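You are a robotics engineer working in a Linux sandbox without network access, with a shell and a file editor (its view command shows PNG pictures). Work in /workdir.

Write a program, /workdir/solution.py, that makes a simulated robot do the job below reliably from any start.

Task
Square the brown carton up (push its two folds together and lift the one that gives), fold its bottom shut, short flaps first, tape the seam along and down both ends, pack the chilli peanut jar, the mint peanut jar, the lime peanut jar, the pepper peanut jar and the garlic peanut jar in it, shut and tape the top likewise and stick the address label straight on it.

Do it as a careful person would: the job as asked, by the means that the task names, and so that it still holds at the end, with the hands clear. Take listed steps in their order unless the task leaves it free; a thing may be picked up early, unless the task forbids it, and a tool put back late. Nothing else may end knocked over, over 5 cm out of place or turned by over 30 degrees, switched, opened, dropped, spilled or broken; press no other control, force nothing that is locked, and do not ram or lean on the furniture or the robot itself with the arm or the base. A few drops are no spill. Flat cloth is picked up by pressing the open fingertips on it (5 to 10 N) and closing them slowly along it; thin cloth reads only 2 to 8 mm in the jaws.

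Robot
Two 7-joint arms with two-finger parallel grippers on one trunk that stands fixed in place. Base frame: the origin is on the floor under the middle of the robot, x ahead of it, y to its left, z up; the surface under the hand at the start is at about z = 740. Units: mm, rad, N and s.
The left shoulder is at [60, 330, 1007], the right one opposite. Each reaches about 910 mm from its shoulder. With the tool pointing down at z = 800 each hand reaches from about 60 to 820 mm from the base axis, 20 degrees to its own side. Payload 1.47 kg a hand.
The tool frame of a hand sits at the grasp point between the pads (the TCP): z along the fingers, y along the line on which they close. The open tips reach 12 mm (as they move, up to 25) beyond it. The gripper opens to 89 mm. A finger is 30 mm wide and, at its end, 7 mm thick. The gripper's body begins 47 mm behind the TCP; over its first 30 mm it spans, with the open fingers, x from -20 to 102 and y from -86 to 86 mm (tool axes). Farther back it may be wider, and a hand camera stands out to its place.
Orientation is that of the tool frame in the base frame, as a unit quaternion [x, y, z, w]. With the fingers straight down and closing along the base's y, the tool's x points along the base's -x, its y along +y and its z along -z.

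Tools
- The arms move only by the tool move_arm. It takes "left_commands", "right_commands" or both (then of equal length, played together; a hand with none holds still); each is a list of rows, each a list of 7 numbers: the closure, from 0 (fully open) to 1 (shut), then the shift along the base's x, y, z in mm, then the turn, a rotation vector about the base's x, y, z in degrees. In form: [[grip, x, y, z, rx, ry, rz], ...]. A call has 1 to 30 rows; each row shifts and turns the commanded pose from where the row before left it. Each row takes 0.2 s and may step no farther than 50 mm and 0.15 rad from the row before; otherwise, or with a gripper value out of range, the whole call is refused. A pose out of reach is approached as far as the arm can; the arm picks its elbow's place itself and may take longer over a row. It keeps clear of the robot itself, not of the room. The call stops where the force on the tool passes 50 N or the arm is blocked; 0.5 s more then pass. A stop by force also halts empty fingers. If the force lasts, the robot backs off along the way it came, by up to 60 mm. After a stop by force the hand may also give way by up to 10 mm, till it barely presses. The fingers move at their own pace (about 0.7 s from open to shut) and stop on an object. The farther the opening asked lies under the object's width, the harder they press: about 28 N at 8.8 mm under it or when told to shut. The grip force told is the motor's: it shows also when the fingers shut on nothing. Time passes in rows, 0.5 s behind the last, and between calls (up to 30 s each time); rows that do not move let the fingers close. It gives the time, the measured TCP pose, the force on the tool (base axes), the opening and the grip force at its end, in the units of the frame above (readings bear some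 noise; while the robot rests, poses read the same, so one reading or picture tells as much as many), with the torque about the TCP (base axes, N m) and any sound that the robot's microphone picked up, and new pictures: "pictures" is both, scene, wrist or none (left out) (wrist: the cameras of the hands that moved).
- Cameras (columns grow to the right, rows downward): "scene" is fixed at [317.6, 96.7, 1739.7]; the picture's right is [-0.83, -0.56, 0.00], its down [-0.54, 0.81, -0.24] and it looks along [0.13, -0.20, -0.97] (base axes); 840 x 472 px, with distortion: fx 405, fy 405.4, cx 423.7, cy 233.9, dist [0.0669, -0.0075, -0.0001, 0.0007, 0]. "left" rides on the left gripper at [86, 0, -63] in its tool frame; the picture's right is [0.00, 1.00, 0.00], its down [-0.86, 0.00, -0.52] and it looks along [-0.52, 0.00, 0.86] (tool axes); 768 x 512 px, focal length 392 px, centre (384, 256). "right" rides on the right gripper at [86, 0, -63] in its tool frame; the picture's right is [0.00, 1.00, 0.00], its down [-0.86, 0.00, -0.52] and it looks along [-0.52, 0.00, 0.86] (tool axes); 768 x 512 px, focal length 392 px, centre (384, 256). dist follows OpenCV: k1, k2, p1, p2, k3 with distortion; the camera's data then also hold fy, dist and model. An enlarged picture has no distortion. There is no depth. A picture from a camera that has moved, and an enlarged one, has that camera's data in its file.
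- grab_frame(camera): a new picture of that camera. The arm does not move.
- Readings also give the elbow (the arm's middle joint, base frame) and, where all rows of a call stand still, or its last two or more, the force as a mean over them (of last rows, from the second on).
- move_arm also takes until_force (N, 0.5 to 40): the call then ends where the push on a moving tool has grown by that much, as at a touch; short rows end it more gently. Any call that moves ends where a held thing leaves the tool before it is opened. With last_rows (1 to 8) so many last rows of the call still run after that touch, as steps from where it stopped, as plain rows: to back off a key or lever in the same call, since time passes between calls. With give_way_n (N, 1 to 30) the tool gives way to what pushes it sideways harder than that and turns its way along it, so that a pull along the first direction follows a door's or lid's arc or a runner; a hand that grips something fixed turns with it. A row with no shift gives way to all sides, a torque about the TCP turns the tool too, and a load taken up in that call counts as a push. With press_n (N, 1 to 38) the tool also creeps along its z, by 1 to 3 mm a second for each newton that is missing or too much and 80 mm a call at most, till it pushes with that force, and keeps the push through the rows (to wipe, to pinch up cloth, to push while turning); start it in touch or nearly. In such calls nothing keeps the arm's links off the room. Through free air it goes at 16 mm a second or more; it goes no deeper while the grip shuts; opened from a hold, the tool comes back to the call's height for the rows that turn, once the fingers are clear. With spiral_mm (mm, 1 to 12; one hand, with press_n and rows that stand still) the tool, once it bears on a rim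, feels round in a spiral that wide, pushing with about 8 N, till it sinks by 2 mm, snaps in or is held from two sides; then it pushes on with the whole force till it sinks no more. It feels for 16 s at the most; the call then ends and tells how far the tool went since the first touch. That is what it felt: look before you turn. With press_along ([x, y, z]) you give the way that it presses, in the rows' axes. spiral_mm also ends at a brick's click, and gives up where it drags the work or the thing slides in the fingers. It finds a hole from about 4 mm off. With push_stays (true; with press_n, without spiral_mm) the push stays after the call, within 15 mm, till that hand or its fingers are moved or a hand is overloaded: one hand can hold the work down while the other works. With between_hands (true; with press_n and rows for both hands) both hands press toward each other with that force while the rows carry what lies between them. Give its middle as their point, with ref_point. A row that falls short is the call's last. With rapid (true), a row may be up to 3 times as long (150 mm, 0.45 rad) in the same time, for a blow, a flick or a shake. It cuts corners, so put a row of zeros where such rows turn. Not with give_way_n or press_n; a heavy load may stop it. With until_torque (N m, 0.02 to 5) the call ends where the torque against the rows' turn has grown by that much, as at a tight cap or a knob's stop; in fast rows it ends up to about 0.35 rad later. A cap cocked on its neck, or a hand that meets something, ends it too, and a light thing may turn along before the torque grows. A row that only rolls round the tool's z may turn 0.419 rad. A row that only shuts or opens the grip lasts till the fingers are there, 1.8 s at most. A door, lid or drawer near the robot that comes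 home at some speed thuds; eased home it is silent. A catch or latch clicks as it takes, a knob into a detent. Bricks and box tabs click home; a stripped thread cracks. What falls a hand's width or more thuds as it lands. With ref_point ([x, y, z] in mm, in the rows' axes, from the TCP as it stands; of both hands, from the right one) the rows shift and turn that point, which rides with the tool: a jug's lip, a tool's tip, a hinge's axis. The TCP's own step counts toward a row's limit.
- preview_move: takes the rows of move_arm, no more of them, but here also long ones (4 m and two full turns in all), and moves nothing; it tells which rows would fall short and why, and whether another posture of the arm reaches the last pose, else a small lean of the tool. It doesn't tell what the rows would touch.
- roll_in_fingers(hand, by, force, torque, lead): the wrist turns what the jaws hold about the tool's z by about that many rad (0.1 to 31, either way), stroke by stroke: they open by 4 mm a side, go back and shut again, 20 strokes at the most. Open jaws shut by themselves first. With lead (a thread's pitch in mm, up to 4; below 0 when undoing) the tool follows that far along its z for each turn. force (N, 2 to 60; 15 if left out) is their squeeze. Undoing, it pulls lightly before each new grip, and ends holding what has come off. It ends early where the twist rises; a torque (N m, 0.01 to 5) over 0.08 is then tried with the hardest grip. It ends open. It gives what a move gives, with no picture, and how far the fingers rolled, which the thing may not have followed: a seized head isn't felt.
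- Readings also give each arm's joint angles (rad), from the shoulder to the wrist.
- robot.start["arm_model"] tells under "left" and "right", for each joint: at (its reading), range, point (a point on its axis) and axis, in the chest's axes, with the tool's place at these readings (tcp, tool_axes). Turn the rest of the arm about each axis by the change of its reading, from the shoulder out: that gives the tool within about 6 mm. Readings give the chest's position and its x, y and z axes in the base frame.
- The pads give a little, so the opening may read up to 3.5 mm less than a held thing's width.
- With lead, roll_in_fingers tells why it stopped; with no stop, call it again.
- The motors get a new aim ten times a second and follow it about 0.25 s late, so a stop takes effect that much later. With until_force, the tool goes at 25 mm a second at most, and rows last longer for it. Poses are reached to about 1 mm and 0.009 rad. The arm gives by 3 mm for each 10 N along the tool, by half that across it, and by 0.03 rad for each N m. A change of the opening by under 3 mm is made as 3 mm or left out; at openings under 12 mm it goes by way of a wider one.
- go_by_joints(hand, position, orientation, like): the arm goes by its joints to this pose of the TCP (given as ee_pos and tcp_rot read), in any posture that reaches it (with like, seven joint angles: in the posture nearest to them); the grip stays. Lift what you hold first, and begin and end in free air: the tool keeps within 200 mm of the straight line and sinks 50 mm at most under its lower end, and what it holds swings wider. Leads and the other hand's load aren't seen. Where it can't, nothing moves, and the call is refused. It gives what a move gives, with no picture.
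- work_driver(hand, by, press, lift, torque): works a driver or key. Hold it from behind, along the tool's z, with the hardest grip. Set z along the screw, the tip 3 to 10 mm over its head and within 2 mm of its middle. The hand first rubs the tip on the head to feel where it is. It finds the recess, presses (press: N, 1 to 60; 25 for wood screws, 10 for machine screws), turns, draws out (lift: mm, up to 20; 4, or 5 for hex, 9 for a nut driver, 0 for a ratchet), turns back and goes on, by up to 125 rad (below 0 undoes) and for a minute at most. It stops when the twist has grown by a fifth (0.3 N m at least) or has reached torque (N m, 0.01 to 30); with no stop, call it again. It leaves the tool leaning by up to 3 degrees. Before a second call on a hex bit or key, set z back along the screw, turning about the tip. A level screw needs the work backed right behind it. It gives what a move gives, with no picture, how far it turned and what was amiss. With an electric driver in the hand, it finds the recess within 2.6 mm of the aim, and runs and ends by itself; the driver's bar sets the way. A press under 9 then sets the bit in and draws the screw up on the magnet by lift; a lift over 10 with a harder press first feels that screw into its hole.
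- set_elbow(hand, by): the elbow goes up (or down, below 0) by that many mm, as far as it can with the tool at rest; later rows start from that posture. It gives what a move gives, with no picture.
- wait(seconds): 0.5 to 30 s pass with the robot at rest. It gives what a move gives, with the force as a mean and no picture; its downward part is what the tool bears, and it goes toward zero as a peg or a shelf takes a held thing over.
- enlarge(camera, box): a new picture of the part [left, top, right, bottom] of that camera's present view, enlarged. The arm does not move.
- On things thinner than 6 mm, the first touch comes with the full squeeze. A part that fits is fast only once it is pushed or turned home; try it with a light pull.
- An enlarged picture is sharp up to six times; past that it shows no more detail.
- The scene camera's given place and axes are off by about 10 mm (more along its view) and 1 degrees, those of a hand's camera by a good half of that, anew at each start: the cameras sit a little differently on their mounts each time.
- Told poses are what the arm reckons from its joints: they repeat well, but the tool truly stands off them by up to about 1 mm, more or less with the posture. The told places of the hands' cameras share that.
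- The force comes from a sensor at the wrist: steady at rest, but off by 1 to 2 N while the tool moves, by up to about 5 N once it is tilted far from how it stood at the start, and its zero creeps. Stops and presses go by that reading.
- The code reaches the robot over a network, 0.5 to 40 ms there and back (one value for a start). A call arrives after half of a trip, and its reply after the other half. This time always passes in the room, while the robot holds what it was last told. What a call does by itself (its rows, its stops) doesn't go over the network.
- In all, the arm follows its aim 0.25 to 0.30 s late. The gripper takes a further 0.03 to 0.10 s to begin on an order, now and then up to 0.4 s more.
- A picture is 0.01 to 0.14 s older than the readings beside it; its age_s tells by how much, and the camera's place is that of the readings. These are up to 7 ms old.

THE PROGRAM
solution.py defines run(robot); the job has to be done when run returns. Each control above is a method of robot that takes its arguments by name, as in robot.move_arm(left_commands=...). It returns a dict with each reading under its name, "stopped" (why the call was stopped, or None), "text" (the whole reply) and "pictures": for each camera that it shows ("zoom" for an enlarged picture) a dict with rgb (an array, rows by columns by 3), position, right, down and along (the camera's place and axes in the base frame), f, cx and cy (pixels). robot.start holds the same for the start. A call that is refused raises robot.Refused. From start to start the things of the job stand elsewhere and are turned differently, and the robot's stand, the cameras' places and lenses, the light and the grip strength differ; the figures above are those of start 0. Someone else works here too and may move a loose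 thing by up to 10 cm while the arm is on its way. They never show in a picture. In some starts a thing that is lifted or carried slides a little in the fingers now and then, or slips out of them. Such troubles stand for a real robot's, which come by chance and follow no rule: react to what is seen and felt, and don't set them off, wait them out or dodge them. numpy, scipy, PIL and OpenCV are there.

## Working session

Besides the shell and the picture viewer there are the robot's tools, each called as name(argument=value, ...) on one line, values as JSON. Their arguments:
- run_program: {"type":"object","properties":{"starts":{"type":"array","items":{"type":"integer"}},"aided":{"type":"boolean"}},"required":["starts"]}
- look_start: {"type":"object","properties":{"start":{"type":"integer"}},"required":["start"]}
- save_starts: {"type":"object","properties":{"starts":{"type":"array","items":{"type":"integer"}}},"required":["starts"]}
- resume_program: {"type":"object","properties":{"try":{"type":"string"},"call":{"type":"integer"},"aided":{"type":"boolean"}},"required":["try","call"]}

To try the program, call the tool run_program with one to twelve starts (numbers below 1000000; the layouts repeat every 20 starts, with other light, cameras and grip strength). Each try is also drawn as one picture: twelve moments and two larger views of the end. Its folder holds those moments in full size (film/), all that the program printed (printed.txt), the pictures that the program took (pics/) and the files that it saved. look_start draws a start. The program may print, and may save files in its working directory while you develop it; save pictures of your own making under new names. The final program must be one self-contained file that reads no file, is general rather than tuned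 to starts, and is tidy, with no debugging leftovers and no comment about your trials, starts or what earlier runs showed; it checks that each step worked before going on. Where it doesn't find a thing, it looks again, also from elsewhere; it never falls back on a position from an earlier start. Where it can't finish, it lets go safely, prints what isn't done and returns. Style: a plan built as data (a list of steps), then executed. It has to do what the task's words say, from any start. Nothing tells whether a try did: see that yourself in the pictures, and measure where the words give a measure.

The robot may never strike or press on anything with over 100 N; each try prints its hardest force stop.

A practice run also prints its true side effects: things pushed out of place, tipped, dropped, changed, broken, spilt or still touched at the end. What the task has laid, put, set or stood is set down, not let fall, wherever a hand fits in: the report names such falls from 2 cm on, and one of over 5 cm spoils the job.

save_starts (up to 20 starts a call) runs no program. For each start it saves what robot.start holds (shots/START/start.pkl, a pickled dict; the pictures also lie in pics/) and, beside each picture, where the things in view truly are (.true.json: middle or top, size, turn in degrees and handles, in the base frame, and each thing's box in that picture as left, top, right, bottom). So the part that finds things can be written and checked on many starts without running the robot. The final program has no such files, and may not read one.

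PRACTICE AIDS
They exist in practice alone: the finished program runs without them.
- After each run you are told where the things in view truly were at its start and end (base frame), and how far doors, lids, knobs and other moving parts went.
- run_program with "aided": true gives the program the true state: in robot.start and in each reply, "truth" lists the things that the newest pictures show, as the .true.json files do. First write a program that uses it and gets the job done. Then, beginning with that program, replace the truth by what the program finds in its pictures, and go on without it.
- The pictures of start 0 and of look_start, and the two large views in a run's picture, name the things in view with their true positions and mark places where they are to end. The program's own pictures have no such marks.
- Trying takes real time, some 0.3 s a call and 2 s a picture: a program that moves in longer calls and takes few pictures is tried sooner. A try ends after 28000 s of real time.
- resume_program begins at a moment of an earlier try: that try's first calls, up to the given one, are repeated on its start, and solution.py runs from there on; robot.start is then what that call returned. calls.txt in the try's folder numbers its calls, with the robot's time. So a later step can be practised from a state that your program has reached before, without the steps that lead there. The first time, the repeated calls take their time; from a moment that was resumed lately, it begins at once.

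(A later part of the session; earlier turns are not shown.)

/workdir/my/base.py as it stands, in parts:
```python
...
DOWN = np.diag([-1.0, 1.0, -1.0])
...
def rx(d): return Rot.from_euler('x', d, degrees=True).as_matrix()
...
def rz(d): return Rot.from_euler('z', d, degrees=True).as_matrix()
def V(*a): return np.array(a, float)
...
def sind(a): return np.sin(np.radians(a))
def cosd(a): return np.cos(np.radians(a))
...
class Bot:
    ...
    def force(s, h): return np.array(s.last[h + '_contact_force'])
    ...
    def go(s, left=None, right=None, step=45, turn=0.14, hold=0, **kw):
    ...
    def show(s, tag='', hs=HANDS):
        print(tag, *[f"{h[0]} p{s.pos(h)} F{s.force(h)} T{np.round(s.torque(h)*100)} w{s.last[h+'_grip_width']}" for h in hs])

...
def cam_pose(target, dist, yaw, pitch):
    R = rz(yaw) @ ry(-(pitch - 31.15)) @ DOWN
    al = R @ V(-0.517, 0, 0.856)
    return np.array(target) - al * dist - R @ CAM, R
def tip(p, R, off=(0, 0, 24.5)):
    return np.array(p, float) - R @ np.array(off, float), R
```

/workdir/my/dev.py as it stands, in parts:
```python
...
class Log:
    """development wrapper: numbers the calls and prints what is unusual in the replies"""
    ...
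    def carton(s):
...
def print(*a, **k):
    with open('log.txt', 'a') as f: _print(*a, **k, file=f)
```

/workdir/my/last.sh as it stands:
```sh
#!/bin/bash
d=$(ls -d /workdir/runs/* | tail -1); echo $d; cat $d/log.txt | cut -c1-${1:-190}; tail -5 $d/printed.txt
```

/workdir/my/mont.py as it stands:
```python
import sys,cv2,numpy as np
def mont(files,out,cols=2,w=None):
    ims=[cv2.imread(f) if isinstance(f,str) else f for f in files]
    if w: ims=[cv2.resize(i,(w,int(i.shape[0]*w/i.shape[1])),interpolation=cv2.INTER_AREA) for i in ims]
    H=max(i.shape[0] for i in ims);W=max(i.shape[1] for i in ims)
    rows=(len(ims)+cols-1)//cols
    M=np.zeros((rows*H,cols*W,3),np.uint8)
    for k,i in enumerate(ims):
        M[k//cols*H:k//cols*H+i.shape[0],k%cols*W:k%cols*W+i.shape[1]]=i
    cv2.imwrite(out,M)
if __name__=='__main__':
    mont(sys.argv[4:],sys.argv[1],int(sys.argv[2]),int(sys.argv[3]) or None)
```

```bash
cd /workdir; my/last.sh 260 | sed 's/inside.*| gun/gun/'; d=$(ls -d runs/* | tail -1)/pics; python3 my/mont.py my/a.png 4 480 $(ls $d/*left.png | tail -8)
```

```text
/workdir/runs/018_start15
phi 0 free r p[ 528.4 -106.2  986.5] F[ 0.4  0.2 -2.9] T[-17.  12.   5.] w21.9
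   [3 move_arm] stopped in row 8 (right hand): the force on the tool changed by as much as was asked; the commanded pose now lies on the row's line, as far along as the tool got
z 764.2
495 r p[ 529.8 -105.2  965.9] F[0.  0.  6.1] T[-22.  48.   4.] w21.9
475 r p[ 510.3 -105.2  966.3] F[1.3 0.4 7.2] T[-14.  22.   3.] w21.9
455 r p[ 489.7 -104.9  966.3] F[1.3 0.7 7.4] T[-19.  27.   4.] w21.9
435 r p[ 470.3 -105.1  966.4] F[1.6 0.6 7.2] T[-21.  24.   6.] w21.9
415 r p[ 450.4 -105.   966.3] F[1.3 0.5 7. ] T[-21.  24.   5.] w21.9
up r p[ 447.7 -105.2 1001.8] F[ 0.3  0.3 -2.9] T[-18.  11.   5.] w21.9
   carton [475.0, -125.0, 742.0] yaw -90.0 tilt 0 gun [465.0, -102.0, 940.0] yaw 104.0 tilt 91 h [[448.0, -104.0, 1034.0]]
phi 20 free r p[ 594.7 -105.2  963.2] F[ 0.4  0.5 -3. ] T[-19.  -5.   7.] w21.9
   [13 move_arm] stopped in row 8 (right hand): the force on the tool changed by as much as was asked; the commanded pose now lies on the row's line, as far along as the tool got
z 763.5277039268136
495 r p[ 595.3 -105.4  940.2] F[0.8 1.2 3.6] T[-14.  59.   3.] w21.9
475 r p[ 575.  -105.6  940.3] F[1.1 0.9 4. ] T[-19.  57.   4.] w21.9
455 r p[ 555.4 -106.1  940.3] F[1.4 1.  5.3] T[-17.  62.   4.] w21.9
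435 r p[ 534.3 -105.5  940.1] F[1.2 0.8 4.3] T[-16.  57.   4.] w21.9
415 r p[ 515.4 -105.7  940.3] F[1.2 1.  4.1] T[-13.  55.   1.] w21.9
up r p[ 514.3 -105.6  979. ] F[ 0.4  0.4 -2.9] T[-20.  -4.   5.] w21.9
   carton [475.0, -125.0, 742.0] yaw -90.0 tilt 0 gun [510.0, -102.0, 915.0] yaw 176.0 tilt 91 h [[526.0, -105.0, 1009.0]]
phi -30 free r p[ 422.3 -105.3  977. ] F[ 0.5 -0.1 -2.8] T[-15.  35.   6.] w21.9
   [23 move_arm] stopped in row 8 (right hand): the force on the tool changed by as much as was asked; the commanded pose now lies on the row's line, as far along as the tool got
z 764.0860735163003
495 r p[ 423.4 -105.3  954.8] F[0.  0.1 4.4] T[-20.  -4.   7.] w21.9
475 r p[ 403.4 -105.2  954. ] F[1.2 0.4 3.9] T[-14. -26.   9.] w21.9
455 r p[ 383.5 -105.7  954. ] F[ 1.1 -0.1  4.3] T[-20. -29.   8.] w21.9
435 r p[ 363.4 -105.3  953.8] F[1.3 0.  4.2] T[-16. -33.  10.] w21.9
415 r p[ 343.3 -105.8  953.8] F[1.4 0.1 3.9] T[-12. -29.  12.] w21.9
up r p[ 341.8 -105.4  991.1] F[ 0.7  0.  -3. ] T[-15.  37.   9.] w21.9
   carton [475.0, -125.0, 742.0] yaw -90.0 tilt 0 gun [388.0, -102.0, 946.0] yaw 3.0 tilt 91 h [[326.0, -104.0, 1019.0]]
phi -60 free r p[ 336.7 -105.   913.8] F[ 0.8 -0.2 -2.4] T[-20.  54.  11.] w21.9
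   [33 move_arm] stopped in row 9 (right hand): the force on the tool changed by as much as was asked; the commanded pose now lies on the row's line, as far along as the tool got
z 760.0881489732212
495 r p[ 335.6 -104.4  889.1] F[-0.1  0.2  5.2] T[-20. -60.  14.] w21.9
475 r p[ 316.8 -104.7  889.1] F[ 1.3 -0.2  4.7] T[-25. -67.  15.] w21.9
   [36 move_arm] right hand out of reach, approached as far as the arm can: row 3 (row 3: the arm would meet the robot's body; short by 5.0 mm and 0.0 rad)
455 r p[ 302.2 -104.8  888.8] F[ 1.3 -0.2  4.8] T[-19. -71.  19.] w21.9
   [37 move_arm] right hand out of reach, approached as far as the arm can: row 1 (row 1: the arm would meet the robot's body; short by 7.0 mm and 0.0 rad)
435 r p[ 302.2 -104.8  888.8] F[ 1.5 -0.1  4.7] T[-19. -71.  19.] w21.9
   [38 move_arm] right hand out of reach, approached as far as the arm can: row 1 (row 1: the arm would meet the robot's body; short by 7.0 mm and 0.0 rad)
415 r p[ 302.2 -104.8  888.8] F[1.4 0.  4.7] T[-19. -71.  18.] w21.9
   [40 move_arm] right hand out of reach, approached as far as the arm can: row 1 (row 1: the arm would meet the robot's body; short by 44.0 mm and 0.0 rad)
up r p[ 302.2 -104.8  888.8] F[ 1.3 -0.1  4.7] T[-19. -71.  17.] w21.9
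   carton [475.0, -125.0, 742.0] yaw -90.0 tilt 0 gun [364.0, -101.0, 874.0] yaw 2.0 tilt 91 h [[274.0, -104.0, 904.0]]
```

View /workdir/my/a.png

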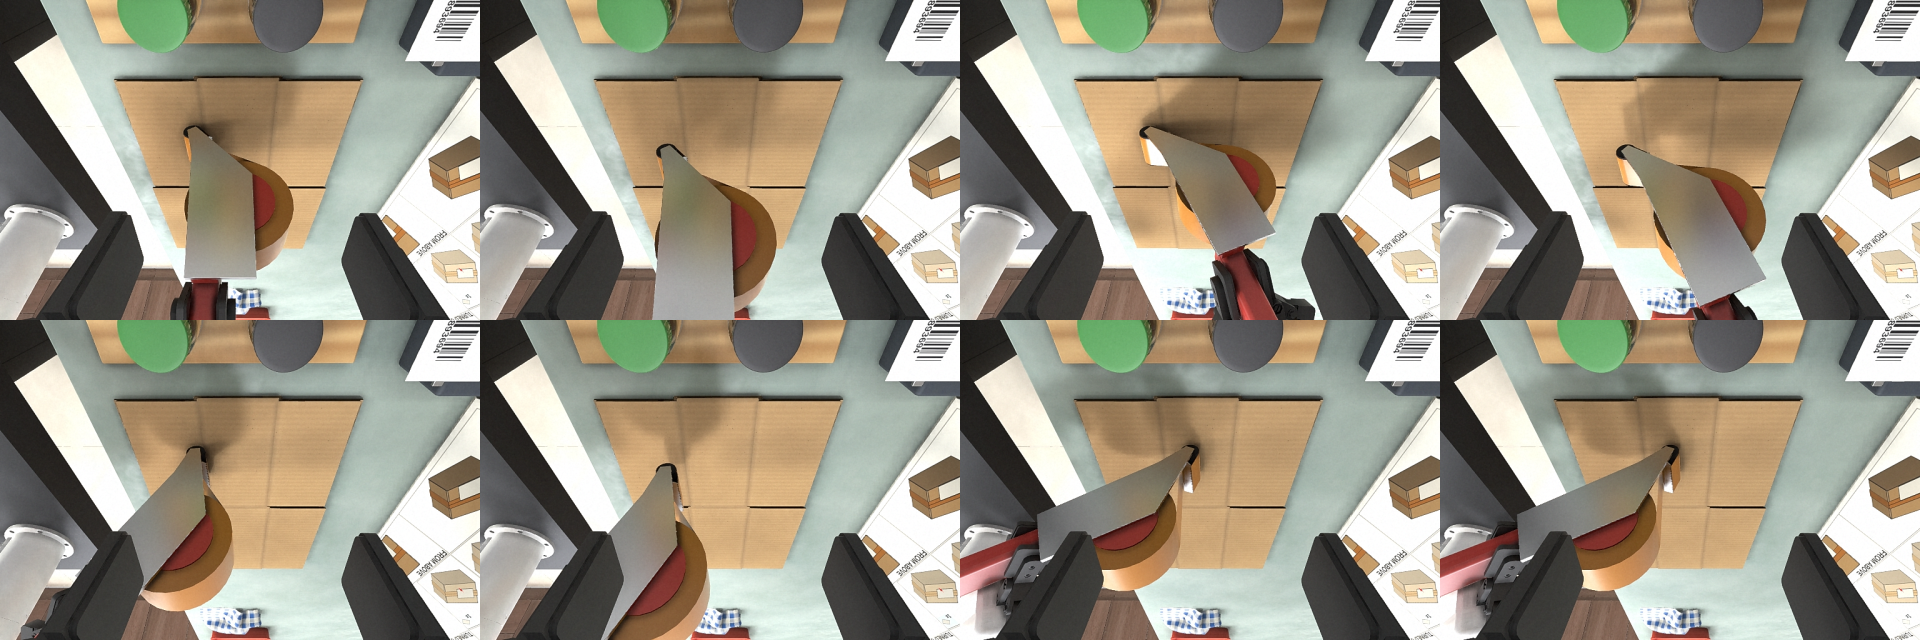

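```bash
cd /workdir; for i in 008 009 010 011 012; do echo == $i; tail -4 runs/${i}_start15/log.txt 2>/dev/null| cut -c1-220; done; sed -n '/^def run/,$p' runs/010_start15/solution.py
```

```text
== 008
   carton [473.0, -266.0, 742.0] yaw -86.0 tilt 0 inside [428.0, -269.0, 838.0] yaw -86.0  Bb=0 Lb=-0 Bt=0 Ft=1 Lt=-0 Bw=107 Lw=73 | gun [505.0, -535.0, 769.0] yaw 0.0 tilt 0 h [[411.0, -552.0, 769.0]]
   [25 wait] hardest press of base, trunk or arm so far: 53 N | stops so far: 5
   [26 move_arm] hardest press of base, trunk or arm so far: 53 N | stops so far: 5
   carton [472.0, -263.0, 742.0] yaw -86.0 tilt 0 inside [428.0, -266.0, 838.0] yaw -86.0  Bb=0 Lb=-0 Bt=0 Ft=1 Lt=-0 Bw=108 Lw=72 | gun [505.0, -535.0, 769.0] yaw 0.0 tilt 0 h [[411.0, -552.0, 769.0]]
== 009
80 l p[ 462.7 -109.   772.7] F[-1.  -0.8  1.7] T[ 25. -10.  10.] w0.0 r p[ 473.9 -430.4  935.1] F[ 0.   0.1 -0.2] T[-2. -2.  0.] w0.0
75 l p[ 462.7 -109.   772.7] F[-0.8 -0.7  1.9] T[26. -9.  9.] w0.0 r p[ 474.3 -446.5  931.9] F[-0.1  0.1 -0.1] T[-1. -2.  0.] w0.0
   carton [471.0, -266.0, 752.0] yaw -87.0 tilt 5 inside [424.0, -261.0, 847.0] yaw -87.0  Bb=0 Lb=-0 Bt=0 Ft=-0 Lt=0 Bw=165 Lw=15 | gun [505.0, -535.0, 769.0] yaw 0.0 tilt 0 h [[411.0, -552.0, 769.0]]
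   carton [471.0, -266.0, 752.0] yaw -87.0 tilt 5 inside [424.0, -261.0, 847.0] yaw -87.0  Bb=0 Lb=-0 Bt=0 Ft=-0 Lt=0 Bw=165 Lw=15 | gun [505.0, -535.0, 769.0] yaw 0.0 tilt 0 h [[411.0, -552.0, 769.0]]
== 010
80 l p[ 473.6 -101.9  768.6] F[-1.  -0.2  1.7] T[ 18. -10.   8.] w0.0 r p[ 475.7 -441.1 1008.6] F[ 0.  -0.3 -0.4] T[-2.  0. -1.] w0.0
75 l p[ 473.6 -101.9  768.5] F[-1.  -0.5  1.5] T[ 18. -11.   9.] w0.0 r p[ 475.8 -462.5 1003.7] F[ 0.  -0.4 -0.3] T[-3.  1.  0.] w0.0
   carton [482.0, -185.0, 756.0] yaw -90.0 tilt 7 inside [436.0, -174.0, 851.0] yaw -90.0  Fb=0 Lb=-0 Ft=-0 Lt=0 Bw=178 Lw=2 | gun [505.0, -535.0, 769.0] yaw 0.0 tilt 0 h [[411.0, -552.0, 769.0]]
   carton [482.0, -185.0, 756.0] yaw -90.0 tilt 7 inside [436.0, -174.0, 851.0] yaw -90.0  Fb=0 Lb=-0 Ft=-0 Lt=0 Bw=178 Lw=2 | gun [505.0, -535.0, 769.0] yaw 0.0 tilt 0 h [[411.0, -552.0, 769.0]]
== 011
30 4.7 l p[470.4 -17.2 769.4] F[ 0.2 23.8  8.1] T[43.  8. -2.] w0.0 r p[ 475.6 -449.1  851.9] F[  0.1 -18.1   3. ] T[-28.  -1.   3.] w0.0
40 -5.6 l p[471.2 -33.  768.9] F[-0.8 27.3  7.1] T[54.  5. -5.] w0.0 r p[ 475.5 -458.5  883. ] F[  0.2 -21.    5.2] T[-30.  -4.   3.] w0.0
50 -18.3 l p[471.8 -51.8 767.5] F[-1.4 30.8  8.4] T[49. 11. -6.] w0.0 r p[ 476.1 -468.6  916. ] F[  0.1 -23.6   8.4] T[-33.   1.   3.] w0.0
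60 -33.5 l p[473.4 -73.3 765.5] F[-2.2 38.  10.1] T[ 55.  10. -10.] w0.0 r p[ 476.5 -477.7  949.3] F[  0.2 -26.8  12.2] T[-29.   0.   3.] w0.0
== 012
20 8.5 l p[469.4  -8.9 765.6] F[-1.2 21.8  7.8] T[ 36.   2. -12.] w0.0 r p[ 475.4 -445.2  820.7] F[  0.4 -16.4   1.3] T[-29.  -4.   2.] w0.0
30 1.9 l p[469.5 -22.6 765.6] F[-2.  24.   7.3] T[ 39.  -2. -14.] w0.0 r p[ 475.2 -453.2  852. ] F[  0.5 -17.2   2.5] T[-29.  -2.   2.] w0.0
40 -7.1 l p[470.7 -39.6 765.6] F[-2.  29.1  9.7] T[ 40.  -1. -18.] w0.0 r p[ 476.  -462.5  883.5] F[  0.3 -20.2   4.8] T[-28.  -6.   3.] w0.0
50 -18.3 l p[473.1 -62.  766.3] F[-3.5 35.5 13.6] T[ 46.   5. -21.] w0.0 r p[ 475.4 -473.4  916. ] F[  0.7 -22.9   7.7] T[-30.   2.   3.] w0.0
def run(robot):
    robot=Log(robot)
    b = Bot(robot)
    b.grip={'left':1,'right':1}
    RR=rz(-90)@DOWN
    def RL(g): return rx(90-g)@rz(270)@DOWN
    def Lp(y,z,g): return tip(V(465,y,z),RL(g),(-15,0,24.5))
    def Rp(y,z): return tip(V(475,y,z),RR,(15,0,24.5))
    b.go(left=[(V(465,60,1000),rz(120)@DOWN),Lp(-2,900,72),Lp(-2,741.5,72)], right=[(V(475,-448,950),RR),Rp(-440,900),Rp(-440,741.5)]); b.show()
    def A(th): return -10-min(140,200*(1-cosd(th)))
    def L(th,sq=5):
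        g=np.interp(th,[0,35,70,110],[72,72,97,135]); h=np.interp(th,[0,70,100,120],[0,0,15,25])
        return Lp(A(th)+1-sq-h*cosd(th),741.5+np.interp(th,[20,60],[0,3])+h*sind(th),g)
    def C(th,rho):
        return Rp(A(th)-230-(190-rho)*cosd(th)-2+min(0,8*cosd(th)),743+(190-rho)*sind(th)-8)
    rho=9
    b.go(left=[L(2)],right=[C(2,rho)],step=3,hold=2); b.show()
    for th in range(10,121,10):
        b.go(left=[L(th-5),L(th)],right=[C(th-5,rho),C(th,rho)],step=10,hold=2)
        f=b.force('right')@V(0,-cosd(th),sind(th)); rho+=0.6*(np.interp(th,[20,45,80],[8,4,0])-f); b.show(f'{th} {rho:.1f}')
        if th in (120,): robot.grab_frame(camera='scene'); robot.carton()
    l=b.cmd['left']
    for th in range(115,70,-5):
        b.go(right=[C(th,rho)],step=10,hold=2); b.show(th)
    b.go(right=[(b.cmd['right'][0]+V(0,-25,10),None)],left=[(l[0]+V(0,25,40),None)],pictures='scene'); robot.carton()
    robot.wait(seconds=20)
    b.go(right=[(None,None)],pictures='scene'); robot.carton()
```

```bash
cd /workdir; cat runs/008_start15/log.txt | cut -c1-170; sed -n '/^def run/,$p' runs/008_start15/solution.py; cat runs/009_start15/log.txt | cut -c1-170 | head -16
```

```text
 l p[464.1  -0.  766.3] F[ 0.4  0.3 -0.5] T[-2.  7.  2.] w0.0 r p[ 474.6 -449.1  765.5] F[-0.2  0.  -0.1] T[ 0. -2.  0.] w0.0
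 l p[465.1 -10.  767.6] F[-3.3 11.9  7. ] T[20. 10. -7.] w0.0 r p[ 475.  -440.1  766.3] F[  0.3 -12.   -1. ] T[-14.   0.   7.] w0.0
10 l p[465.6 -10.  767.9] F[-2.3 13.3  7.7] T[15. 13. -3.] w0.0 r p[ 474.7 -439.6  790.4] F[ 0.2 -8.6 -0.7] T[-9.  0.  3.] w0.0
20 l p[467.1 -14.9 768.6] F[-1.1 14.9  7.8] T[23. 12.  0.] w0.0 r p[ 474.7 -441.6  821.4] F[ 0.2 -9.3  0. ] T[-17.  -1.   0.] w0.0
30 l p[468.3 -23.4 768.8] F[-1.2 18.3  8.1] T[30.  6. -2.] w0.0 r p[ 475.5 -445.6  850.3] F[  0.1 -13.3   1.7] T[-19.  -6.   0.] w0.0
40 l p[469.1 -32.1 768.1] F[-1.7 25.8 10.4] T[50.  9. -5.] w0.0 r p[ 475.9 -449.6  877.3] F[  0.3 -18.    4. ] T[-24.  -1.  -1.] w0.0
50 l p[467.8 -62.9 773.9] F[-0.5 12.  11.7] T[ 3.  7. -1.] w0.0 r p[ 475.4 -443.1  896.3] F[-0.4 -6.6  2.6] T[-8. -4.  1.] w0.0
60 l p[469.6 -84.1 774.7] F[-0.4 15.3 12.2] T[4. 5. 0.] w0.0 r p[ 476.1 -444.4  915.4] F[-0.4 -8.6  6.2] T[ 0. -2. -1.] w0.0
   carton [479.0, -207.0, 742.0] yaw -91.0 tilt 0 inside [434.0, -207.0, 838.0] yaw -91.0  Bb=-0 Fb=0 Lb=-0 Rb=-0 Bt=-0 Lt=-0 Bw=125 Lw=55
70 l p[ 470.6 -104.   773.6] F[-0.1 17.2 11.9] T[ 1. -1.  4.] w0.0 r p[ 476.8 -439.5  932.6] F[ 0.3 -8.8 10.1] T[ 3.  1. -2.] w0.0
80 l p[ 466.  -101.   772.6] F[-1.3 15.  -0.6] T[24. -8.  1.] w0.0 r p[ 478.6 -406.7  945.1] F[-1.  -7.4 17.6] T[15.  3. 10.] w0.0
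90 l p[465.3 -99.  780.5] F[-1.9  9.6  0.6] T[ 28. -10.   7.] w0.0 r p[ 478.3 -371.   950.1] F[-2.  -2.8 20.3] T[22.  7.  8.] w0.0
   carton [477.0, -238.0, 748.0] yaw -89.0 tilt 3 inside [433.0, -244.0, 845.0] yaw -89.0  Bb=-0 Lb=-0 Rb=-0 Bt=-0 Lt=-0 Rt=-0 Bw=88 Lw=92
100 l p[464.1 -96.7 787.4] F[-0.5  2.1  0.4] T[30. -7. 10.] w0.0 r p[ 478.  -334.4  947.7] F[-3.4  1.7 22.2] T[27.  4.  8.] w0.0
   [15 move_arm] the left forearm leant on something, up to 21 N | stops so far: 1 | stopped in row 4 (left hand): the arm was blocked (forearm on something outside); the
110 l p[463.4 -94.5 788.9] F[-1.3  0.3  1.8] T[ 38. -13.  19.] w0.0 r p[ 477.7 -319.8  944.2] F[ 0.1 -0.7 -0.2] T[-6.  0.  0.] w0.0
   [16 move_arm] the left forearm leant on something, up to 46 N | hardest press of base, trunk or arm so far: 45 N | stops so far: 2 | stopped in row 2 (left hand): the 
120 l p[ 461.2 -107.3  790.6] F[-1.1  3.1  0.3] T[ 4. -8. 15.] w0.0 r p[ 478.8 -319.8  943.5] F[-0.2 -3.8  0.3] T[-5. -2.  4.] w0.0
   carton [476.0, -275.0, 749.0] yaw -87.0 tilt 2 inside [432.0, -274.0, 846.0] yaw -87.0  Bb=-0 Lb=-0 Rb=-0 Bt=0 Lt=-0 Rt=-0 Bw=66 Lw=114
   [18 move_arm] the left forearm leant on something, up to 25 N | hardest press of base, trunk or arm so far: 45 N | stops so far: 3 | stopped in row 3 (left hand): the 
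110 l p[ 461.4 -104.4  790.4] F[-1.2  1.9  0.7] T[16. -9. 16.] w0.0 r p[ 478.9 -317.   940.1] F[-0.1 -2.8  0.1] T[-6.  0.  1.] w0.0
   [19 move_arm] the left forearm leant on something, up to 54 N | hardest press of base, trunk or arm so far: 53 N | stops so far: 4 | stopped in row 3 (left hand): the 
100 l p[ 457.4 -107.1  794. ] F[-1.4  2.3  0.9] T[ 13. -11.  19.] w0.0 r p[ 477.8 -320.3  937.5] F[ 0.  -2.8 -0.2] T[-8.  0.  2.] w0.0
   [20 move_arm] the left forearm leant on something, up to 34 N | hardest press of base, trunk or arm so far: 53 N | stops so far: 5 | stopped in row 2 (left hand): the 
90 l p[ 455.2 -106.1  793.2] F[-1.1  0.   1.3] T[39. -9. 14.] w0.0 r p[ 477.2 -321.7  937.3] F[ 0.1 -1.4 -0.3] T[-1.  0.  1.] w0.0
   [21 move_arm] the left forearm leant on something, up to 12 N | hardest press of base, trunk or arm so far: 53 N | stops so far: 5
80 l p[ 465.8 -108.5  776.8] F[-0.8 -0.3  1.1] T[ 12. -10.   6.] w0.0 r p[ 482.4 -402.1  950. ] F[ 5.  -0.7 21.1] T[ 23. -11.  -2.] w0.0
   [22 move_arm] hardest press of base, trunk or arm so far: 53 N | stops so far: 5
70 l p[ 465.6 -109.9  769.1] F[-0.5 -0.1  0.7] T[ 4. -7.  3.] w0.0 r p[ 484.2 -436.9  945.3] F[ 6.4 -5.9 26.2] T[ 23. -13.  -3.] w0.0
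   [23 move_arm] hardest press of base, trunk or arm so far: 53 N | stops so far: 5
60 l p[465.1 -89.4 768.9] F[-0.1 -0.1  0.1] T[ 1. -2.  0.] w0.0 r p[ 484.7 -448.   941.9] F[ -1.8 -14.3  46. ] T[33.  1. 10.] w0.0
   [24 move_arm] hardest press of base, trunk or arm so far: 53 N | stops so far: 5
   carton [473.0, -266.0, 742.0] yaw -86.0 tilt 0 inside [428.0, -269.0, 838.0] yaw -86.0  Bb=0 Lb=-0 Bt=0 Ft=1 Lt=-0 Bw=107 Lw=73 | gun [505.0, -535.0, 769.0] yaw 0.0 ti
   [25 wait] hardest press of base, trunk or arm so far: 53 N | stops so far: 5
   [26 move_arm] hardest press of base, trunk or arm so far: 53 N | stops so far: 5
   carton [472.0, -263.0, 742.0] yaw -86.0 tilt 0 inside [428.0, -266.0, 838.0] yaw -86.0  Bb=0 Lb=-0 Bt=0 Ft=1 Lt=-0 Bw=108 Lw=72 | gun [505.0, -535.0, 769.0] yaw 0.0 ti
def run(robot):
    robot=Log(robot)
    b = Bot(robot)
    b.grip={'left':1,'right':1}
    RR=rz(-180)@DOWN
    def RL(g): return rx(90-g)@rz(180)@DOWN
    b.go(left=[(V(465,60,1000),rz(90)@DOWN),tip(V(465,8,900),RL(70)),tip(V(465,8,743.5),RL(70))], right=[(V(475,-448,950),rz(-90)@DOWN),tip(V(475,-448,900),RR),tip(V(475,-448,741.5),RR)]); b.show()
    def A(th): return -10-min(120,190*(1-cosd(th)))
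    def L(th,sq):
        g=np.interp(th,[0,25,60,90,120],[70,72,102,132,160]); h=np.interp(th,[0,70,100,120],[0,0,25,45])
        return tip(V(465,A(th)+8-sq-h*cosd(th),743.5+np.interp(th,[0,50,80],[0,0,4])+h*sind(th)),RL(g))
    def C(th,sq): return tip(V(475,A(th)-230-190*cosd(th)-9+sq,743+190*sind(th)-np.interp(th,[2,60],[8,20])),RR)
    b.go(left=[L(2,6)],right=[C(2,6)],step=3,hold=2); b.show()
    for th in range(10,121,10):
        sq=np.interp(th,[0,40],[6,0])
        b.go(left=[L(th-5,sq),L(th,sq)],right=[C(th-5,sq),C(th,sq)],step=10,hold=2); b.show(th)
        if th in (60,90,120): robot.grab_frame(camera='scene'); robot.carton()
    for th in range(110,50,-10):
        b.go(left=[L(th+5,-2),L(th,-2)],right=[C(th+5,0),C(th,0)],step=10,hold=2); b.show(th)
    b.go(right=[(None,None)],pictures='scene'); robot.carton()
    robot.wait(seconds=10)
    b.go(right=[(None,None)],pictures='scene'); robot.carton()
 l p[465.1   5.6 768.8] F[ 0.3  0.  -0.5] T[1. 4. 1.] w0.0 r p[ 475.  -455.9  765.8] F[-0.1 -0.2 -0.1] T[ 3. -2.  0.] w0.0
 l p[466.2  -3.6 769.5] F[-2.3  9.9  6.1] T[14. 13. -1.] w0.0 r p[ 474.6 -445.7  766.7] F[ 0.1 -9.3 -0.3] T[-18.  -2.   0.] w0.0
10 l p[466.6  -4.7 769.6] F[-0.4  9.   4.7] T[15.  9.  0.] w0.0 r p[ 474.8 -445.9  790.6] F[ 0.  -6.2 -0.9] T[-13.   0.   0.] w0.0
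20 l p[467.2 -11.2 769.7] F[ 0.  10.2  3.2] T[18.  7.  0.] w0.0 r p[ 474.4 -449.4  821.2] F[-0.1 -7.2  0.1] T[-14.  -3.   2.] w0.0
30 l p[468.2 -20.7 769.4] F[-0.8 14.9  5.2] T[32.  7. -2.] w0.0 r p[ 474.9 -453.8  849.8] F[  0.1 -10.7   1.4] T[-17.  -2.   1.] w0.0
40 l p[469.7 -31.8 768.9] F[-0.4 21.   4.6] T[42.  6. -3.] w0.0 r p[ 475.6 -459.5  877. ] F[  0.1 -16.3   3.4] T[-26.  -2.   2.] w0.0
50 l p[472.2 -44.4 767.6] F[-2.2 34.3  9.7] T[56.  5. -9.] w0.0 r p[ 476.4 -466.6  901.9] F[  0.1 -25.5   7.8] T[-30.  -2.   3.] w0.0
   [9 move_arm] stopped in row 6 (left hand): the force on the tool passed its limit at 52 N (the readings are from after the stop); the commanded pose is now the measure
60 l p[475.2 -59.4 765.9] F[-0.2  2.2  0.3] T[-1.  7. -1.] w0.0 r p[ 477.  -476.6  922.9] F[-0.2 -3.   0.3] T[-2. -3.  1.] w0.0
   [10 move_arm] stopped in row 6 (left hand): the force on the tool passed its limit at 60 N (the readings are from after the stop); the commanded pose is now the measur
70 l p[481.2 -63.2 765. ] F[ 1.   0.7 -0.2] T[-9. 10. -1.] w0.0 r p[ 478.3 -476.7  929.7] F[ 0.2  0.6 -0.4] T[-4.  2.  0.] w0.0
80 l p[ 462.4 -129.4  768.3] F[-0.4 -0.1  0.6] T[ 3. -6.  2.] w0.0 r p[ 473.9 -430.4  935.5] F[-0.1 -0.2 -0.3] T[ 2. -3.  0.] w0.0
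90 l p[ 462.6 -125.3  769.8] F[-0.7 -0.1  0.9] T[  5. -10.   5.] w0.0 r p[ 474.3 -397.5  938.1] F[-0.1  0.  -0.2] T[ 0. -2.  1.] w0.0
100 l p[ 463.  -121.3  770. ] F[-0.8 -0.5  1.3] T[ 15. -10.   7.] w0.0 r p[ 474.  -367.3  935.1] F[-0.2 -0.2 -0.2] T[ 3. -3. -1.] w0.0
110 l p[ 462.8 -115.5  769.8] F[-0.7 -0.3  1.9] T[21. -7.  7.] w0.0 r p[ 473.7 -339.1  926.6] F[-0.1 -0.1 -0.1] T[ 1. -2.  1.] w0.0
120 l p[ 462.6 -108.9  772.8] F[-1.  -0.7  1.7] T[ 25. -11.  11.] w0.0 r p[ 474.2 -312.3  913.1] F[ 0.   0.1 -0.1] T[-2. -1.  1.] w0.0
```

```bash
cd /workdir; cat my/base.py my/dev.py > solution.py; cat >> solution.py <<'E'
def run(robot):
    robot=Log(robot)
    b = Bot(robot)
    b.grip={'left':1,'right':1}
    RR=rx(-12)@rz(-180)@DOWN
    def RL(g): return rx(90-g)@rz(270)@DOWN
    def Lp(y,z,g): return tip(V(470,y,z),RL(g),(-15,0,24.5))
    def Rp(y,z): return tip(V(475,y,z),RR,(0,-6.5,24.5))
    b.go(left=[(V(465,60,1000),rz(120)@DOWN),Lp(-2,900,72),Lp(-2,742,72)], right=[(V(475,-448,950),rz(-90)@DOWN),Rp(-441,900),Rp(-441,743)]); b.show()
    def A(th): return -10-min(110,170*(1-cosd(th)))
    def L(th,sq):
        g=np.interp(th,[0,35,60,90],[72,72,88,120])
        return Lp(A(th)+1-sq,742+np.interp(th,[10,60],[0,4]),g)
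    def C(th,rho):
        return Rp(A(th)-230-(190-rho)*cosd(th)-3,743+(190-rho)*sind(th)-np.interp(th,[0,50,70],[6,6,8]))
    rho=9; sq=9
    for k in range(3):
        b.go(left=[L(2,sq)],right=[C(2,rho)],step=3,hold=1); f=-b.force('right')[1]; b.show(f'{sq:.1f}')
        if k<2: sq+=0.5*(18-f); rho=sq
    want=lambda th: np.interp(th,[10,20,40,60,80,90,110,130],[14,10,5,5,8,10,8,6])
    for th in range(10,131,10):
        sq=np.interp(th,[10,40],[sq,3])
        if th<=90: b.go(left=[L(th-5,sq),L(th,sq)],right=[C(th-5,rho),C(th,rho)],step=10,hold=1)
        else: b.go(right=[C(th-5,rho),C(th,rho)],step=10,hold=1)
        f=b.force('right')@V(0,-cosd(th),sind(th)); ft=-b.force('right')@V(0,sind(th),cosd(th))
        rho+=0.5*(want(th+10)-f); b.show(f'{th} rho {rho:.1f} fr {f:.1f} ft {ft:.1f}')
        if th in (20,60,90,110,130): robot.grab_frame(camera='scene'); robot.carton()
        if th==90:
            p,R=b.cmd['left']; b.go(left=[(p+V(0,15,15),None),(p+V(0,60,130),None),cam_pose(V(475,-240,830),520,270,45)])
    for th in range(125,80,-5):
        b.go(right=[C(th,rho)],step=10,hold=1)
        f=b.force('right')@V(0,-cosd(th),sind(th)); ft=-b.force('right')@V(0,sind(th),cosd(th))
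        rho+=0.5*(3-f); b.show(f'{th} rho {rho:.1f} fr {f:.1f} ft {ft:.1f}',['right'])
    b.go(right=[(b.cmd['right'][0]+V(0,-25,30),None)],pictures='both'); robot.carton()
    robot.wait(seconds=20)
    b.go(right=[(None,None)],pictures='scene'); robot.carton()
E
```

```text
(no output)
```

run_program(starts=[15], aided=true)

```text
start 15: the program ran to its end; ended at 69 s after 36 calls; force stops 0; side effects: none; picture: runs/019_start15/film.png
truly, at the start (base frame, mm): brown carton middle [475.0, -125.0, 742.0], turned -90.0 degrees; chilli peanut jar middle [373.0, 166.0, 788.0], turned -99.0 degrees; brown carton inside top [430.0, -125.0, 838.0], turned -90.0 degrees; mint peanut jar middle [419.0, 74.0, 788.0], turned -90.0 degrees; lime peanut jar middle [465.0, 166.0, 788.0], turned -81.0 degrees; pepper peanut jar middle [511.0, 74.0, 788.0], turned -99.0 degrees; garlic peanut jar middle [557.0, 166.0, 788.0], turned -90.0 degrees; address label middle [669.0, 85.0, 815.0], turned -90.0 degrees; brown carton left bottom flap middle [380.0, -105.0, 749.0], turned to 0.0 degrees (shut 90.0, open 0.0); brown carton front bottom flap middle [376.0, -125.0, 742.0], turned to 0.0 degrees (shut 90.0, open 0.0); brown carton left wall middle [475.0, -105.0, 749.0], turned to 2.0 degrees (shut 90.0, open 0.0); jar board middle [465.0, 120.0, 745.0], turned -90.0 degrees; brown carton back bottom flap middle [376.0, -315.0, 752.0], turned to 0.0 degrees (shut 90.0, open 0.0); brown carton back wall middle [475.0, -315.0, 752.0], turned to 178.0 degrees (shut 90.0, open 0.0); brown carton left top flap middle [570.0, -105.0, 749.0], turned to 0.0 degrees (shut 90.0, open 0.0); brown carton front top flap middle [574.0, -125.0, 742.0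], turned to 0.0 degrees (shut 90.0, open 0.0)
truly, at the end (base frame, mm): brown carton middle [476.0, -248.0, 742.0], turned -90.0 degrees; chilli peanut jar middle [373.0, 166.0, 788.0], turned -99.0 degrees; mint peanut jar middle [419.0, 74.0, 788.0], turned -90.0 degrees; lime peanut jar middle [465.0, 166.0, 788.0], turned -81.0 degrees; pepper peanut jar middle [511.0, 74.0, 788.0], turned -99.0 degrees; garlic peanut jar middle [557.0, 166.0, 788.0], turned -90.0 degrees; address label middle [669.0, 85.0, 815.0], turned -90.0 degrees; brown carton back wall middle [475.0, -327.0, 918.0], turned to 114.5 degrees (shut 90.0, open 0.0); brown carton back top flap middle [574.0, -327.0, 918.0], turned to 0.1 degrees (shut 90.0, open 0.0); brown carton back bottom flap middle [376.0, -326.0, 918.0], turned to 0.1 degrees (shut 90.0, open 0.0); brown carton right wall middle [475.0, -404.0, 829.0], turned to 65.5 degrees (shut 90.0, open 0.0); brown carton right top flap middle [570.0, -405.0, 829.0], turned to -0.0 degrees (shut 90.0, open 0.0); brown carton right bottom flap middle [380.0, -404.0, 829.0], turned to -0.0 degrees (shut 90.0, open 0.0); red tape gun middle [505.0, -535.0, 769.0], turned 0.0 degrees; brown carton left wall middle [476.0, -171.0, 831.0], turned to 65.5 degrees (shut 90.0, open 0.0); brown carton left top flap middle [571.0, -171.0, 831.0], turned to 0.0 degrees (shut 90.0, open 0.0)
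truly, parts that move: brown carton left bottom flap turns from 90 (shut) to 0 (open) degrees: 0 at the start, 0 to 0 on the way, 0 at the end; brown carton front bottom flap turns from 90 (shut) to 0 (open) degrees: 0 at the start, 0 to 0 on the way, 0 at the end; brown carton left wall turns from 90 (shut) to 0 (open) degrees: 2 at the start, 2 to 133.3 on the way, 65.5 at the end; brown carton back bottom flap turns from 90 (shut) to 0 (open) degrees: 0 at the start, 0 to 0.1 on the way, 0.1 at the end; brown carton back wall turns from 90 (shut) to 0 (open) degrees: 178 at the start, 46.7 to 178 on the way, 114.5 at the end; brown carton left top flap turns from 90 (shut) to 0 (open) degrees: 0 at the start, 0 to 0 on the way, 0 at the end; brown carton front top flap turns from 90 (shut) to 0 (open) degrees: 0 at the start, 0 to 0.1 on the way, 0.1 at the end; brown carton back top flap turns from 90 (shut) to 0 (open) degrees: 0 at the start, 0 to 0.1 on the way, 0.1 at the end
```

```bash
cd /workdir; my/last.sh 200 | sed 's/inside.*yaw [-0-9.]* //; s/| gun.*//'
```

```text
/workdir/runs/019_start15
 l p[471.4   4.9 769.4] F[ 0.2  0.  -0.6] T[3. 4. 1.] w0.0 r p[ 474.7 -442.5  767.7] F[ 0.1 -0.1 -0.3] T[-1. -1. -1.] w0.0
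9.0 l p[473.4   0.6 769. ] F[-3.1 17.2  6.9] T[37.  8. -4.] w0.0 r p[ 473.7 -436.3  768.3] F[ -0.2 -19.4  -0.4] T[-29.  -2.   9.] w0.0
8.3 l p[473.4   0.6 769. ] F[-3.  17.3  6.8] T[35.  9. -4.] w0.0 r p[ 473.5 -436.3  768.3] F[  0.2 -18.   -0.7] T[-29.  -1.   7.] w0.0
8.3 l p[473.5   0.6 769. ] F[-2.8 17.2  6.9] T[38. 14. -2.] w0.0 r p[ 473.4 -436.3  768.3] F[  0.  -18.   -0.7] T[-29.  -1.   7.] w0.0
10 rho 5.3 fr 16.0 ft 2.7 l p[473.7   0.6 769. ] F[-3.4 20.4  7.8] T[40. 12. -6.] w0.0 r p[ 474.1 -435.2  794.5] F[ -0.1 -16.2   0.1] T[-23.  -2.   6.] w0.0
20 rho 2.4 fr 13.4 ft 3.8 l p[475.1  -4.4 769. ] F[ 0.2 19.1  5.3] T[40.  8. -2.] w0.0 r p[ 474.7 -436.1  826.5] F[ -0.3 -13.9   1. ] T[-20.  -4.   5.] w0.0
   carton [478.0, -126.0, 758.0] yaw -91.0 tilt 8 tilt 0 h [[411.0, -552.0, 769.0]]
30 rho -3.2 fr 16.1 ft 6.2 l p[475.  -13.4 769.1] F[-0.4 21.9  4.8] T[42.  8. -4.] w0.0 r p[ 475.  -438.7  858.3] F[ -0.2 -17.    2.7] T[-22.  -5.   8.] w0.0
40 rho -2.4 fr 3.4 ft 2.1 l p[471.5 -40.3 770.5] F[-0.2  3.9 -0.3] T[11.  4. -1.] w0.0 r p[ 474.9 -433.9  887.2] F[-0.1 -4.   0.6] T[-7. -6.  2.] w0.0
50 rho -1.1 fr 2.4 ft 2.1 l p[471.7 -58.1 770.6] F[-0.1  4.   0. ] T[ 7.  5. -1.] w0.0 r p[ 475.6 -430.5  910.3] F[-0.1 -3.1  0.5] T[-4.  2.  0.] w0.0
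60 rho 0.1 fr 4.2 ft 1.7 l p[472.2 -78.4 769.9] F[-0.3  5.7  1.3] T[11.  4. -1.] w0.0 r p[ 475.8 -425.9  928.7] F[-0.5 -3.6  2.8] T[-5.  0. -1.] w0.0
   carton [475.0, -210.0, 742.0] yaw -90.0 tilt 0  Bb=0 Fb=0 Lb=0 Rb=-0 Bt=0 Lt=0 Bw=119 Lw=61
70 rho 0.8 fr 6.4 ft 1.8 l p[472.7 -99.  766.7] F[0.1 6.3 0.7] T[13. -5.  1.] w0.0 r p[ 476.3 -421.3  942.1] F[-0.1 -3.9  5.4] T[ 2.  0. -1.] w0.0
80 rho 3.2 fr 5.2 ft 1.4 l p[473.2 -95.6 767.9] F[-2.   8.1  9.2] T[33. -1.  3.] w0.0 r p[ 476.  -387.6  950.3] F[ 1.  -2.3  4.9] T[ 2. -2. -4.] w0.0
90 rho 4.4 fr 6.7 ft 1.0 l p[473.8 -92.8 768.5] F[-5.4 11.5 19.1] T[48.  9.  4.] w0.0 r p[ 476.1 -353.   952.4] F[-0.3 -1.   6.7] T[ 4. -4. -3.] w0.0
   carton [477.0, -236.0, 747.0] yaw -90.0 tilt 3  Bb=0 Lb=0 Rb=-0 Bt=0 Lt=0 Rt=-0 Bw=85 Lw=95
100 rho 3.9 fr 8.9 ft 0.7 l p[ 475.8   29.7 1156.8] F[-0.3 -0.3  0.3] T[ 4. -5.  1.] w0.0 r p[ 476.2 -320.5  948.2] F[-1.7  0.9  8.9] T[ 9.  0. -2.] w0.0
110 rho 4.7 fr 5.5 ft 0.6 l p[ 476.    29.7 1156.7] F[-0.3 -0.1  0.2] T[ 2. -5.  1.] w0.0 r p[ 476.4 -289.   939.3] F[-0.1  1.3  5.4] T[ 4. -5. -3.] w0.0
   carton [477.0, -236.0, 742.0] yaw -90.0 tilt 0  Bb=0 Fb=0 Rb=-0 Bt=0 Ft=0 Rt=-0 Bw=68 Lw=112
120 rho 5.3 fr 4.8 ft 0.7 l p[ 475.9   29.7 1156.7] F[-0.3 -0.1  0.1] T[ 1. -5.  1.] w0.0 r p[ 476.2 -259.1  924.8] F[0.7 1.8 4.5] T[10.  0. -3.] w0.0
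130 rho 7.2 fr 2.2 ft 0.2 l p[ 476.    29.7 1156.7] F[-0.5 -0.1  0.2] T[ 2. -7.  2.] w0.0 r p[ 475.8 -234.9  902.9] F[1.1 1.3 1.8] T[ 0. -4.  0.] w0.0
   carton [476.0, -241.0, 742.0] yaw -90.0 tilt 0  Bb=0 Fb=0 Rb=-0 Bt=0 Ft=0 Rt=-0 Bw=47 Rw=133
125 rho 7.2 fr 2.8 ft -0.2 r p[ 475.2 -248.9  911.2] F[-0.6  1.8  2.2] T[ 2. -1.  1.] w0.0
120 rho 7.6 fr 2.4 ft 0.1 r p[ 475.2 -262.8  919.3] F[0.3 1.1 2.1] T[2. 0. 0.] w0.0
115 rho 6.7 fr 4.7 ft -0.4 r p[ 475.1 -275.9  927.8] F[-1.2  2.4  4.1] T[1. 0. 2.] w0.0
110 rho 5.8 fr 4.8 ft -0.6 r p[ 475.1 -290.9  935. ] F[-0.8  2.2  4.3] T[ 1. -4.  2.] w0.0
105 rho 4.0 fr 6.6 ft -0.5 r p[ 475.3 -305.5  941.1] F[-2.2  2.2  6.2] T[7. 5. 2.] w0.0
100 rho 2.9 fr 5.2 ft -0.3 r p[ 475.2 -321.4  945.8] F[-2.   1.2  5.1] T[6. 4. 3.] w0.0
95 rho 1.8 fr 5.3 ft -0.6 r p[ 474.9 -337.8  949.5] F[-1.2  1.1  5.2] T[3. 2. 4.] w0.0
90 rho 0.0 fr 6.5 ft -0.4 r p[ 474.9 -354.6  951.6] F[-1.9  0.4  6.5] T[4. 4. 1.] w0.0
85 rho -1.6 fr 6.3 ft -0.6 r p[ 475.  -371.2  952.5] F[-2.1  0.1  6.3] T[1. 5. 4.] w0.0
   carton [476.0, -248.0, 742.0] yaw -90.0 tilt 0  Bb=0 Rb=-0 Bt=0 Ft=0 Rt=-0 Bw=103 Lw=77 Rw=77 
   carton [476.0, -248.0, 742.0] yaw -90.0 tilt 0  Bb=0 Rb=-0 Bt=0 Lt=0 Rt=-0 Bw=114 Lw=66 Rw=66 
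```

```bash
cd /workdir; sed -n 18,26p runs/019_start15/calls.txt | tr '\n' ';'; cat my/base.py my/dev.py > solution.py; cat >> solution.py <<'E'
def run(robot):
    robot=Log(robot)
    b = Bot(robot)
    b.grip={'left':1,'right':1}
    RR=rx(-12)@rz(-180)@DOWN
    def Rp(y,z): return tip(V(475,y,z),RR,(0,-6.5,24.5))
    def C(th,rho):
        return Rp(-350-(190-rho)*cosd(th)-3,743+(190-rho)*sind(th)-8)
    b.go(right=[C(125,7),C(120,6),C(115,5),C(110,4)],step=10,hold=1); b.show()
    b.go(right=[(b.cmd['right'][0]+V(0,-15,20),None),(b.cmd['right'][0]+V(0,-100,100),None)],pictures='scene'); robot.carton()
    for t in (1,2,4,8,15,30,30):
        robot.wait(seconds=t); robot.grab_frame(camera='left'); robot.carton()
E
python3 - <<'E'
import json
for l in open('/workdir/runs/019_start15/states.jsonl'):
    d=json.loads(l)
    if 18<=d['n']<=26: print(d['n'],d['call'],d.get('right_ee_pos'))
E
```

```text
18 29.6 s move_arm;19 31.1 s move_arm;20 32.7 s move_arm;21 32.8 s grab_frame;22 34.3 s move_arm;23 35.9 s move_arm;24 36.0 s grab_frame;25 37.1 s move_arm;26 38.3 s move_arm;18 move_arm [476.2, -353.0, 952.4]
19 move_arm [476.2, -320.5, 948.2]
20 move_arm [476.4, -289.0, 939.3]
21 grab_frame None
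22 move_arm [476.2, -259.1, 924.8]
23 move_arm [475.8, -234.9, 902.9]
24 grab_frame None
25 move_arm [475.2, -248.9, 911.2]
26 move_arm [475.2, -262.8, 919.3]
```

resume_program(try="019_start15", call=23, aided=true)

```text
start 15: the program ran to its end; ended at 134 s after 16 calls; force stops 0; side effects: none; picture: runs/020_start15/film.png
truly, at the start (base frame, mm): brown carton middle [475.0, -125.0, 742.0], turned -90.0 degrees; chilli peanut jar middle [373.0, 166.0, 788.0], turned -99.0 degrees; brown carton inside top [430.0, -125.0, 838.0], turned -90.0 degrees; mint peanut jar middle [419.0, 74.0, 788.0], turned -90.0 degrees; lime peanut jar middle [465.0, 166.0, 788.0], turned -81.0 degrees; pepper peanut jar middle [511.0, 74.0, 788.0], turned -99.0 degrees; garlic peanut jar middle [557.0, 166.0, 788.0], turned -90.0 degrees; address label middle [669.0, 85.0, 815.0], turned -90.0 degrees; brown carton left bottom flap middle [380.0, -105.0, 749.0], turned to 0.0 degrees (shut 90.0, open 0.0); brown carton front bottom flap middle [376.0, -125.0, 742.0], turned to 0.0 degrees (shut 90.0, open 0.0); brown carton left wall middle [475.0, -105.0, 749.0], turned to 2.0 degrees (shut 90.0, open 0.0); jar board middle [465.0, 120.0, 745.0], turned -90.0 degrees; brown carton back bottom flap middle [376.0, -315.0, 752.0], turned to 0.0 degrees (shut 90.0, open 0.0); brown carton back wall middle [475.0, -315.0, 752.0], turned to 178.0 degrees (shut 90.0, open 0.0); brown carton left top flap middle [570.0, -105.0, 749.0], turned to 0.0 degrees (shut 90.0, open 0.0); brown carton front top flap middle [574.0, -125.0, 742.0], turned to 0.0 degrees (shut 90.0, open 0.0)
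truly, at the end (base frame, mm): brown carton middle [475.0, -247.0, 742.0], turned -90.0 degrees; chilli peanut jar middle [373.0, 166.0, 788.0], turned -99.0 degrees; brown carton inside top [430.0, -246.0, 838.0], turned -90.0 degrees; mint peanut jar middle [419.0, 74.0, 788.0], turned -90.0 degrees; lime peanut jar middle [465.0, 166.0, 788.0], turned -81.0 degrees; pepper peanut jar middle [511.0, 74.0, 788.0], turned -99.0 degrees; address label middle [669.0, 85.0, 815.0], turned -90.0 degrees; brown carton back wall middle [474.0, -333.0, 915.0], turned to 117.0 degrees (shut 90.0, open 0.0); brown carton back top flap middle [573.0, -333.0, 915.0], turned to 0.1 degrees (shut 90.0, open 0.0); brown carton back bottom flap middle [375.0, -332.0, 915.0], turned to 0.1 degrees (shut 90.0, open 0.0); brown carton right wall middle [474.0, -406.0, 828.0], turned to 63.0 degrees (shut 90.0, open 0.0); brown carton right top flap middle [569.0, -407.0, 827.0], turned to -0.0 degrees (shut 90.0, open 0.0); brown carton right bottom flap middle [379.0, -406.0, 827.0], turned to -0.0 degrees (shut 90.0, open 0.0); brown carton left wall middle [475.0, -173.0, 829.0], turned to 63.0 degrees (shut 90.0, open 0.0); red tape gun middle [505.0, -535.0, 769.0], turned 0.0 degrees; brown carton left top flap middle [570.0, -174.0, 829.0], turned to 0.0 degrees (shut 90.0, open 0.0)
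truly, parts that move: brown carton left bottom flap turns from 90 (shut) to 0 (open) degrees: 0 at the start, 0 to 0 on the way, 0 at the end; brown carton front bottom flap turns from 90 (shut) to 0 (open) degrees: 0 at the start, 0 to 0 on the way, 0 at the end; brown carton left wall turns from 90 (shut) to 0 (open) degrees: 2 at the start, 2 to 133.3 on the way, 63 at the end; brown carton back bottom flap turns from 90 (shut) to 0 (open) degrees: 0 at the start, 0 to 0.1 on the way, 0.1 at the end; brown carton back wall turns from 90 (shut) to 0 (open) degrees: 178 at the start, 46.7 to 178 on the way, 117 at the end; brown carton left top flap turns from 90 (shut) to 0 (open) degrees: 0 at the start, 0 to 0 on the way, 0 at the end; brown carton front top flap turns from 90 (shut) to 0 (open) degrees: 0 at the start, 0 to 0 on the way, 0 at the end; brown carton back top flap turns from 90 (shut) to 0 (open) degrees: 0 at the start, 0 to 0.1 on the way, 0.1 at the end
```

```bash
cd /workdir; my/last.sh 200 | sed 's/| gun.*//';  d=$(ls -d runs/* | tail -1)/pics; python3 my/mont.py my/a.png 2 800 $(ls $d/*scene.png | tail -1) $(ls $d/*left.png | tail -1)
```

```text
/workdir/runs/020_start15
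 l p[ 476.    29.4 1156.5] F[-0.5  0.1  0.2] T[-1. -7.  2.] w0.0 r p[ 474.3 -291.2  935.7] F[-1.3  1.1  2.7] T[2. 1. 0.] w0.0
   carton [475.0, -247.0, 742.0] yaw -90.0 tilt 0 inside [430.0, -246.0, 838.0] yaw -90.0  Bb=0 Lb=0 Rb=-0 Bt=0 Lt=0 Bw=109 Lw=71 
   carton [475.0, -247.0, 742.0] yaw -90.0 tilt 0 inside [430.0, -246.0, 838.0] yaw -90.0  Bb=0 Rb=-0 Bt=0 Lt=0 Rt=-0 Bw=117 Lw=63 
   carton [475.0, -247.0, 742.0] yaw -90.0 tilt 0 inside [430.0, -246.0, 838.0] yaw -90.0  Bb=0 Rb=-0 Bt=0 Lt=0 Rt=-0 Bw=117 Lw=63 
   carton [475.0, -247.0, 742.0] yaw -90.0 tilt 0 inside [430.0, -246.0, 838.0] yaw -90.0  Bb=0 Rb=-0 Bt=0 Lt=0 Rt=-0 Bw=117 Lw=63 
   carton [475.0, -247.0, 742.0] yaw -90.0 tilt 0 inside [430.0, -246.0, 838.0] yaw -90.0  Bb=0 Rb=-0 Bt=0 Lt=0 Rt=-0 Bw=117 Lw=63 
   carton [475.0, -247.0, 742.0] yaw -90.0 tilt 0 inside [430.0, -246.0, 838.0] yaw -90.0  Bb=0 Rb=-0 Bt=0 Lt=0 Rt=-0 Bw=117 Lw=63 
   carton [475.0, -247.0, 742.0] yaw -90.0 tilt 0 inside [430.0, -246.0, 838.0] yaw -90.0  Bb=0 Rb=-0 Bt=0 Lt=0 Rt=-0 Bw=117 Lw=63 
   carton [475.0, -247.0, 742.0] yaw -90.0 tilt 0 inside [430.0, -246.0, 838.0] yaw -90.0  Bb=0 Rb=-0 Bt=0 Lt=0 Rt=-0 Bw=117 Lw=63 
```

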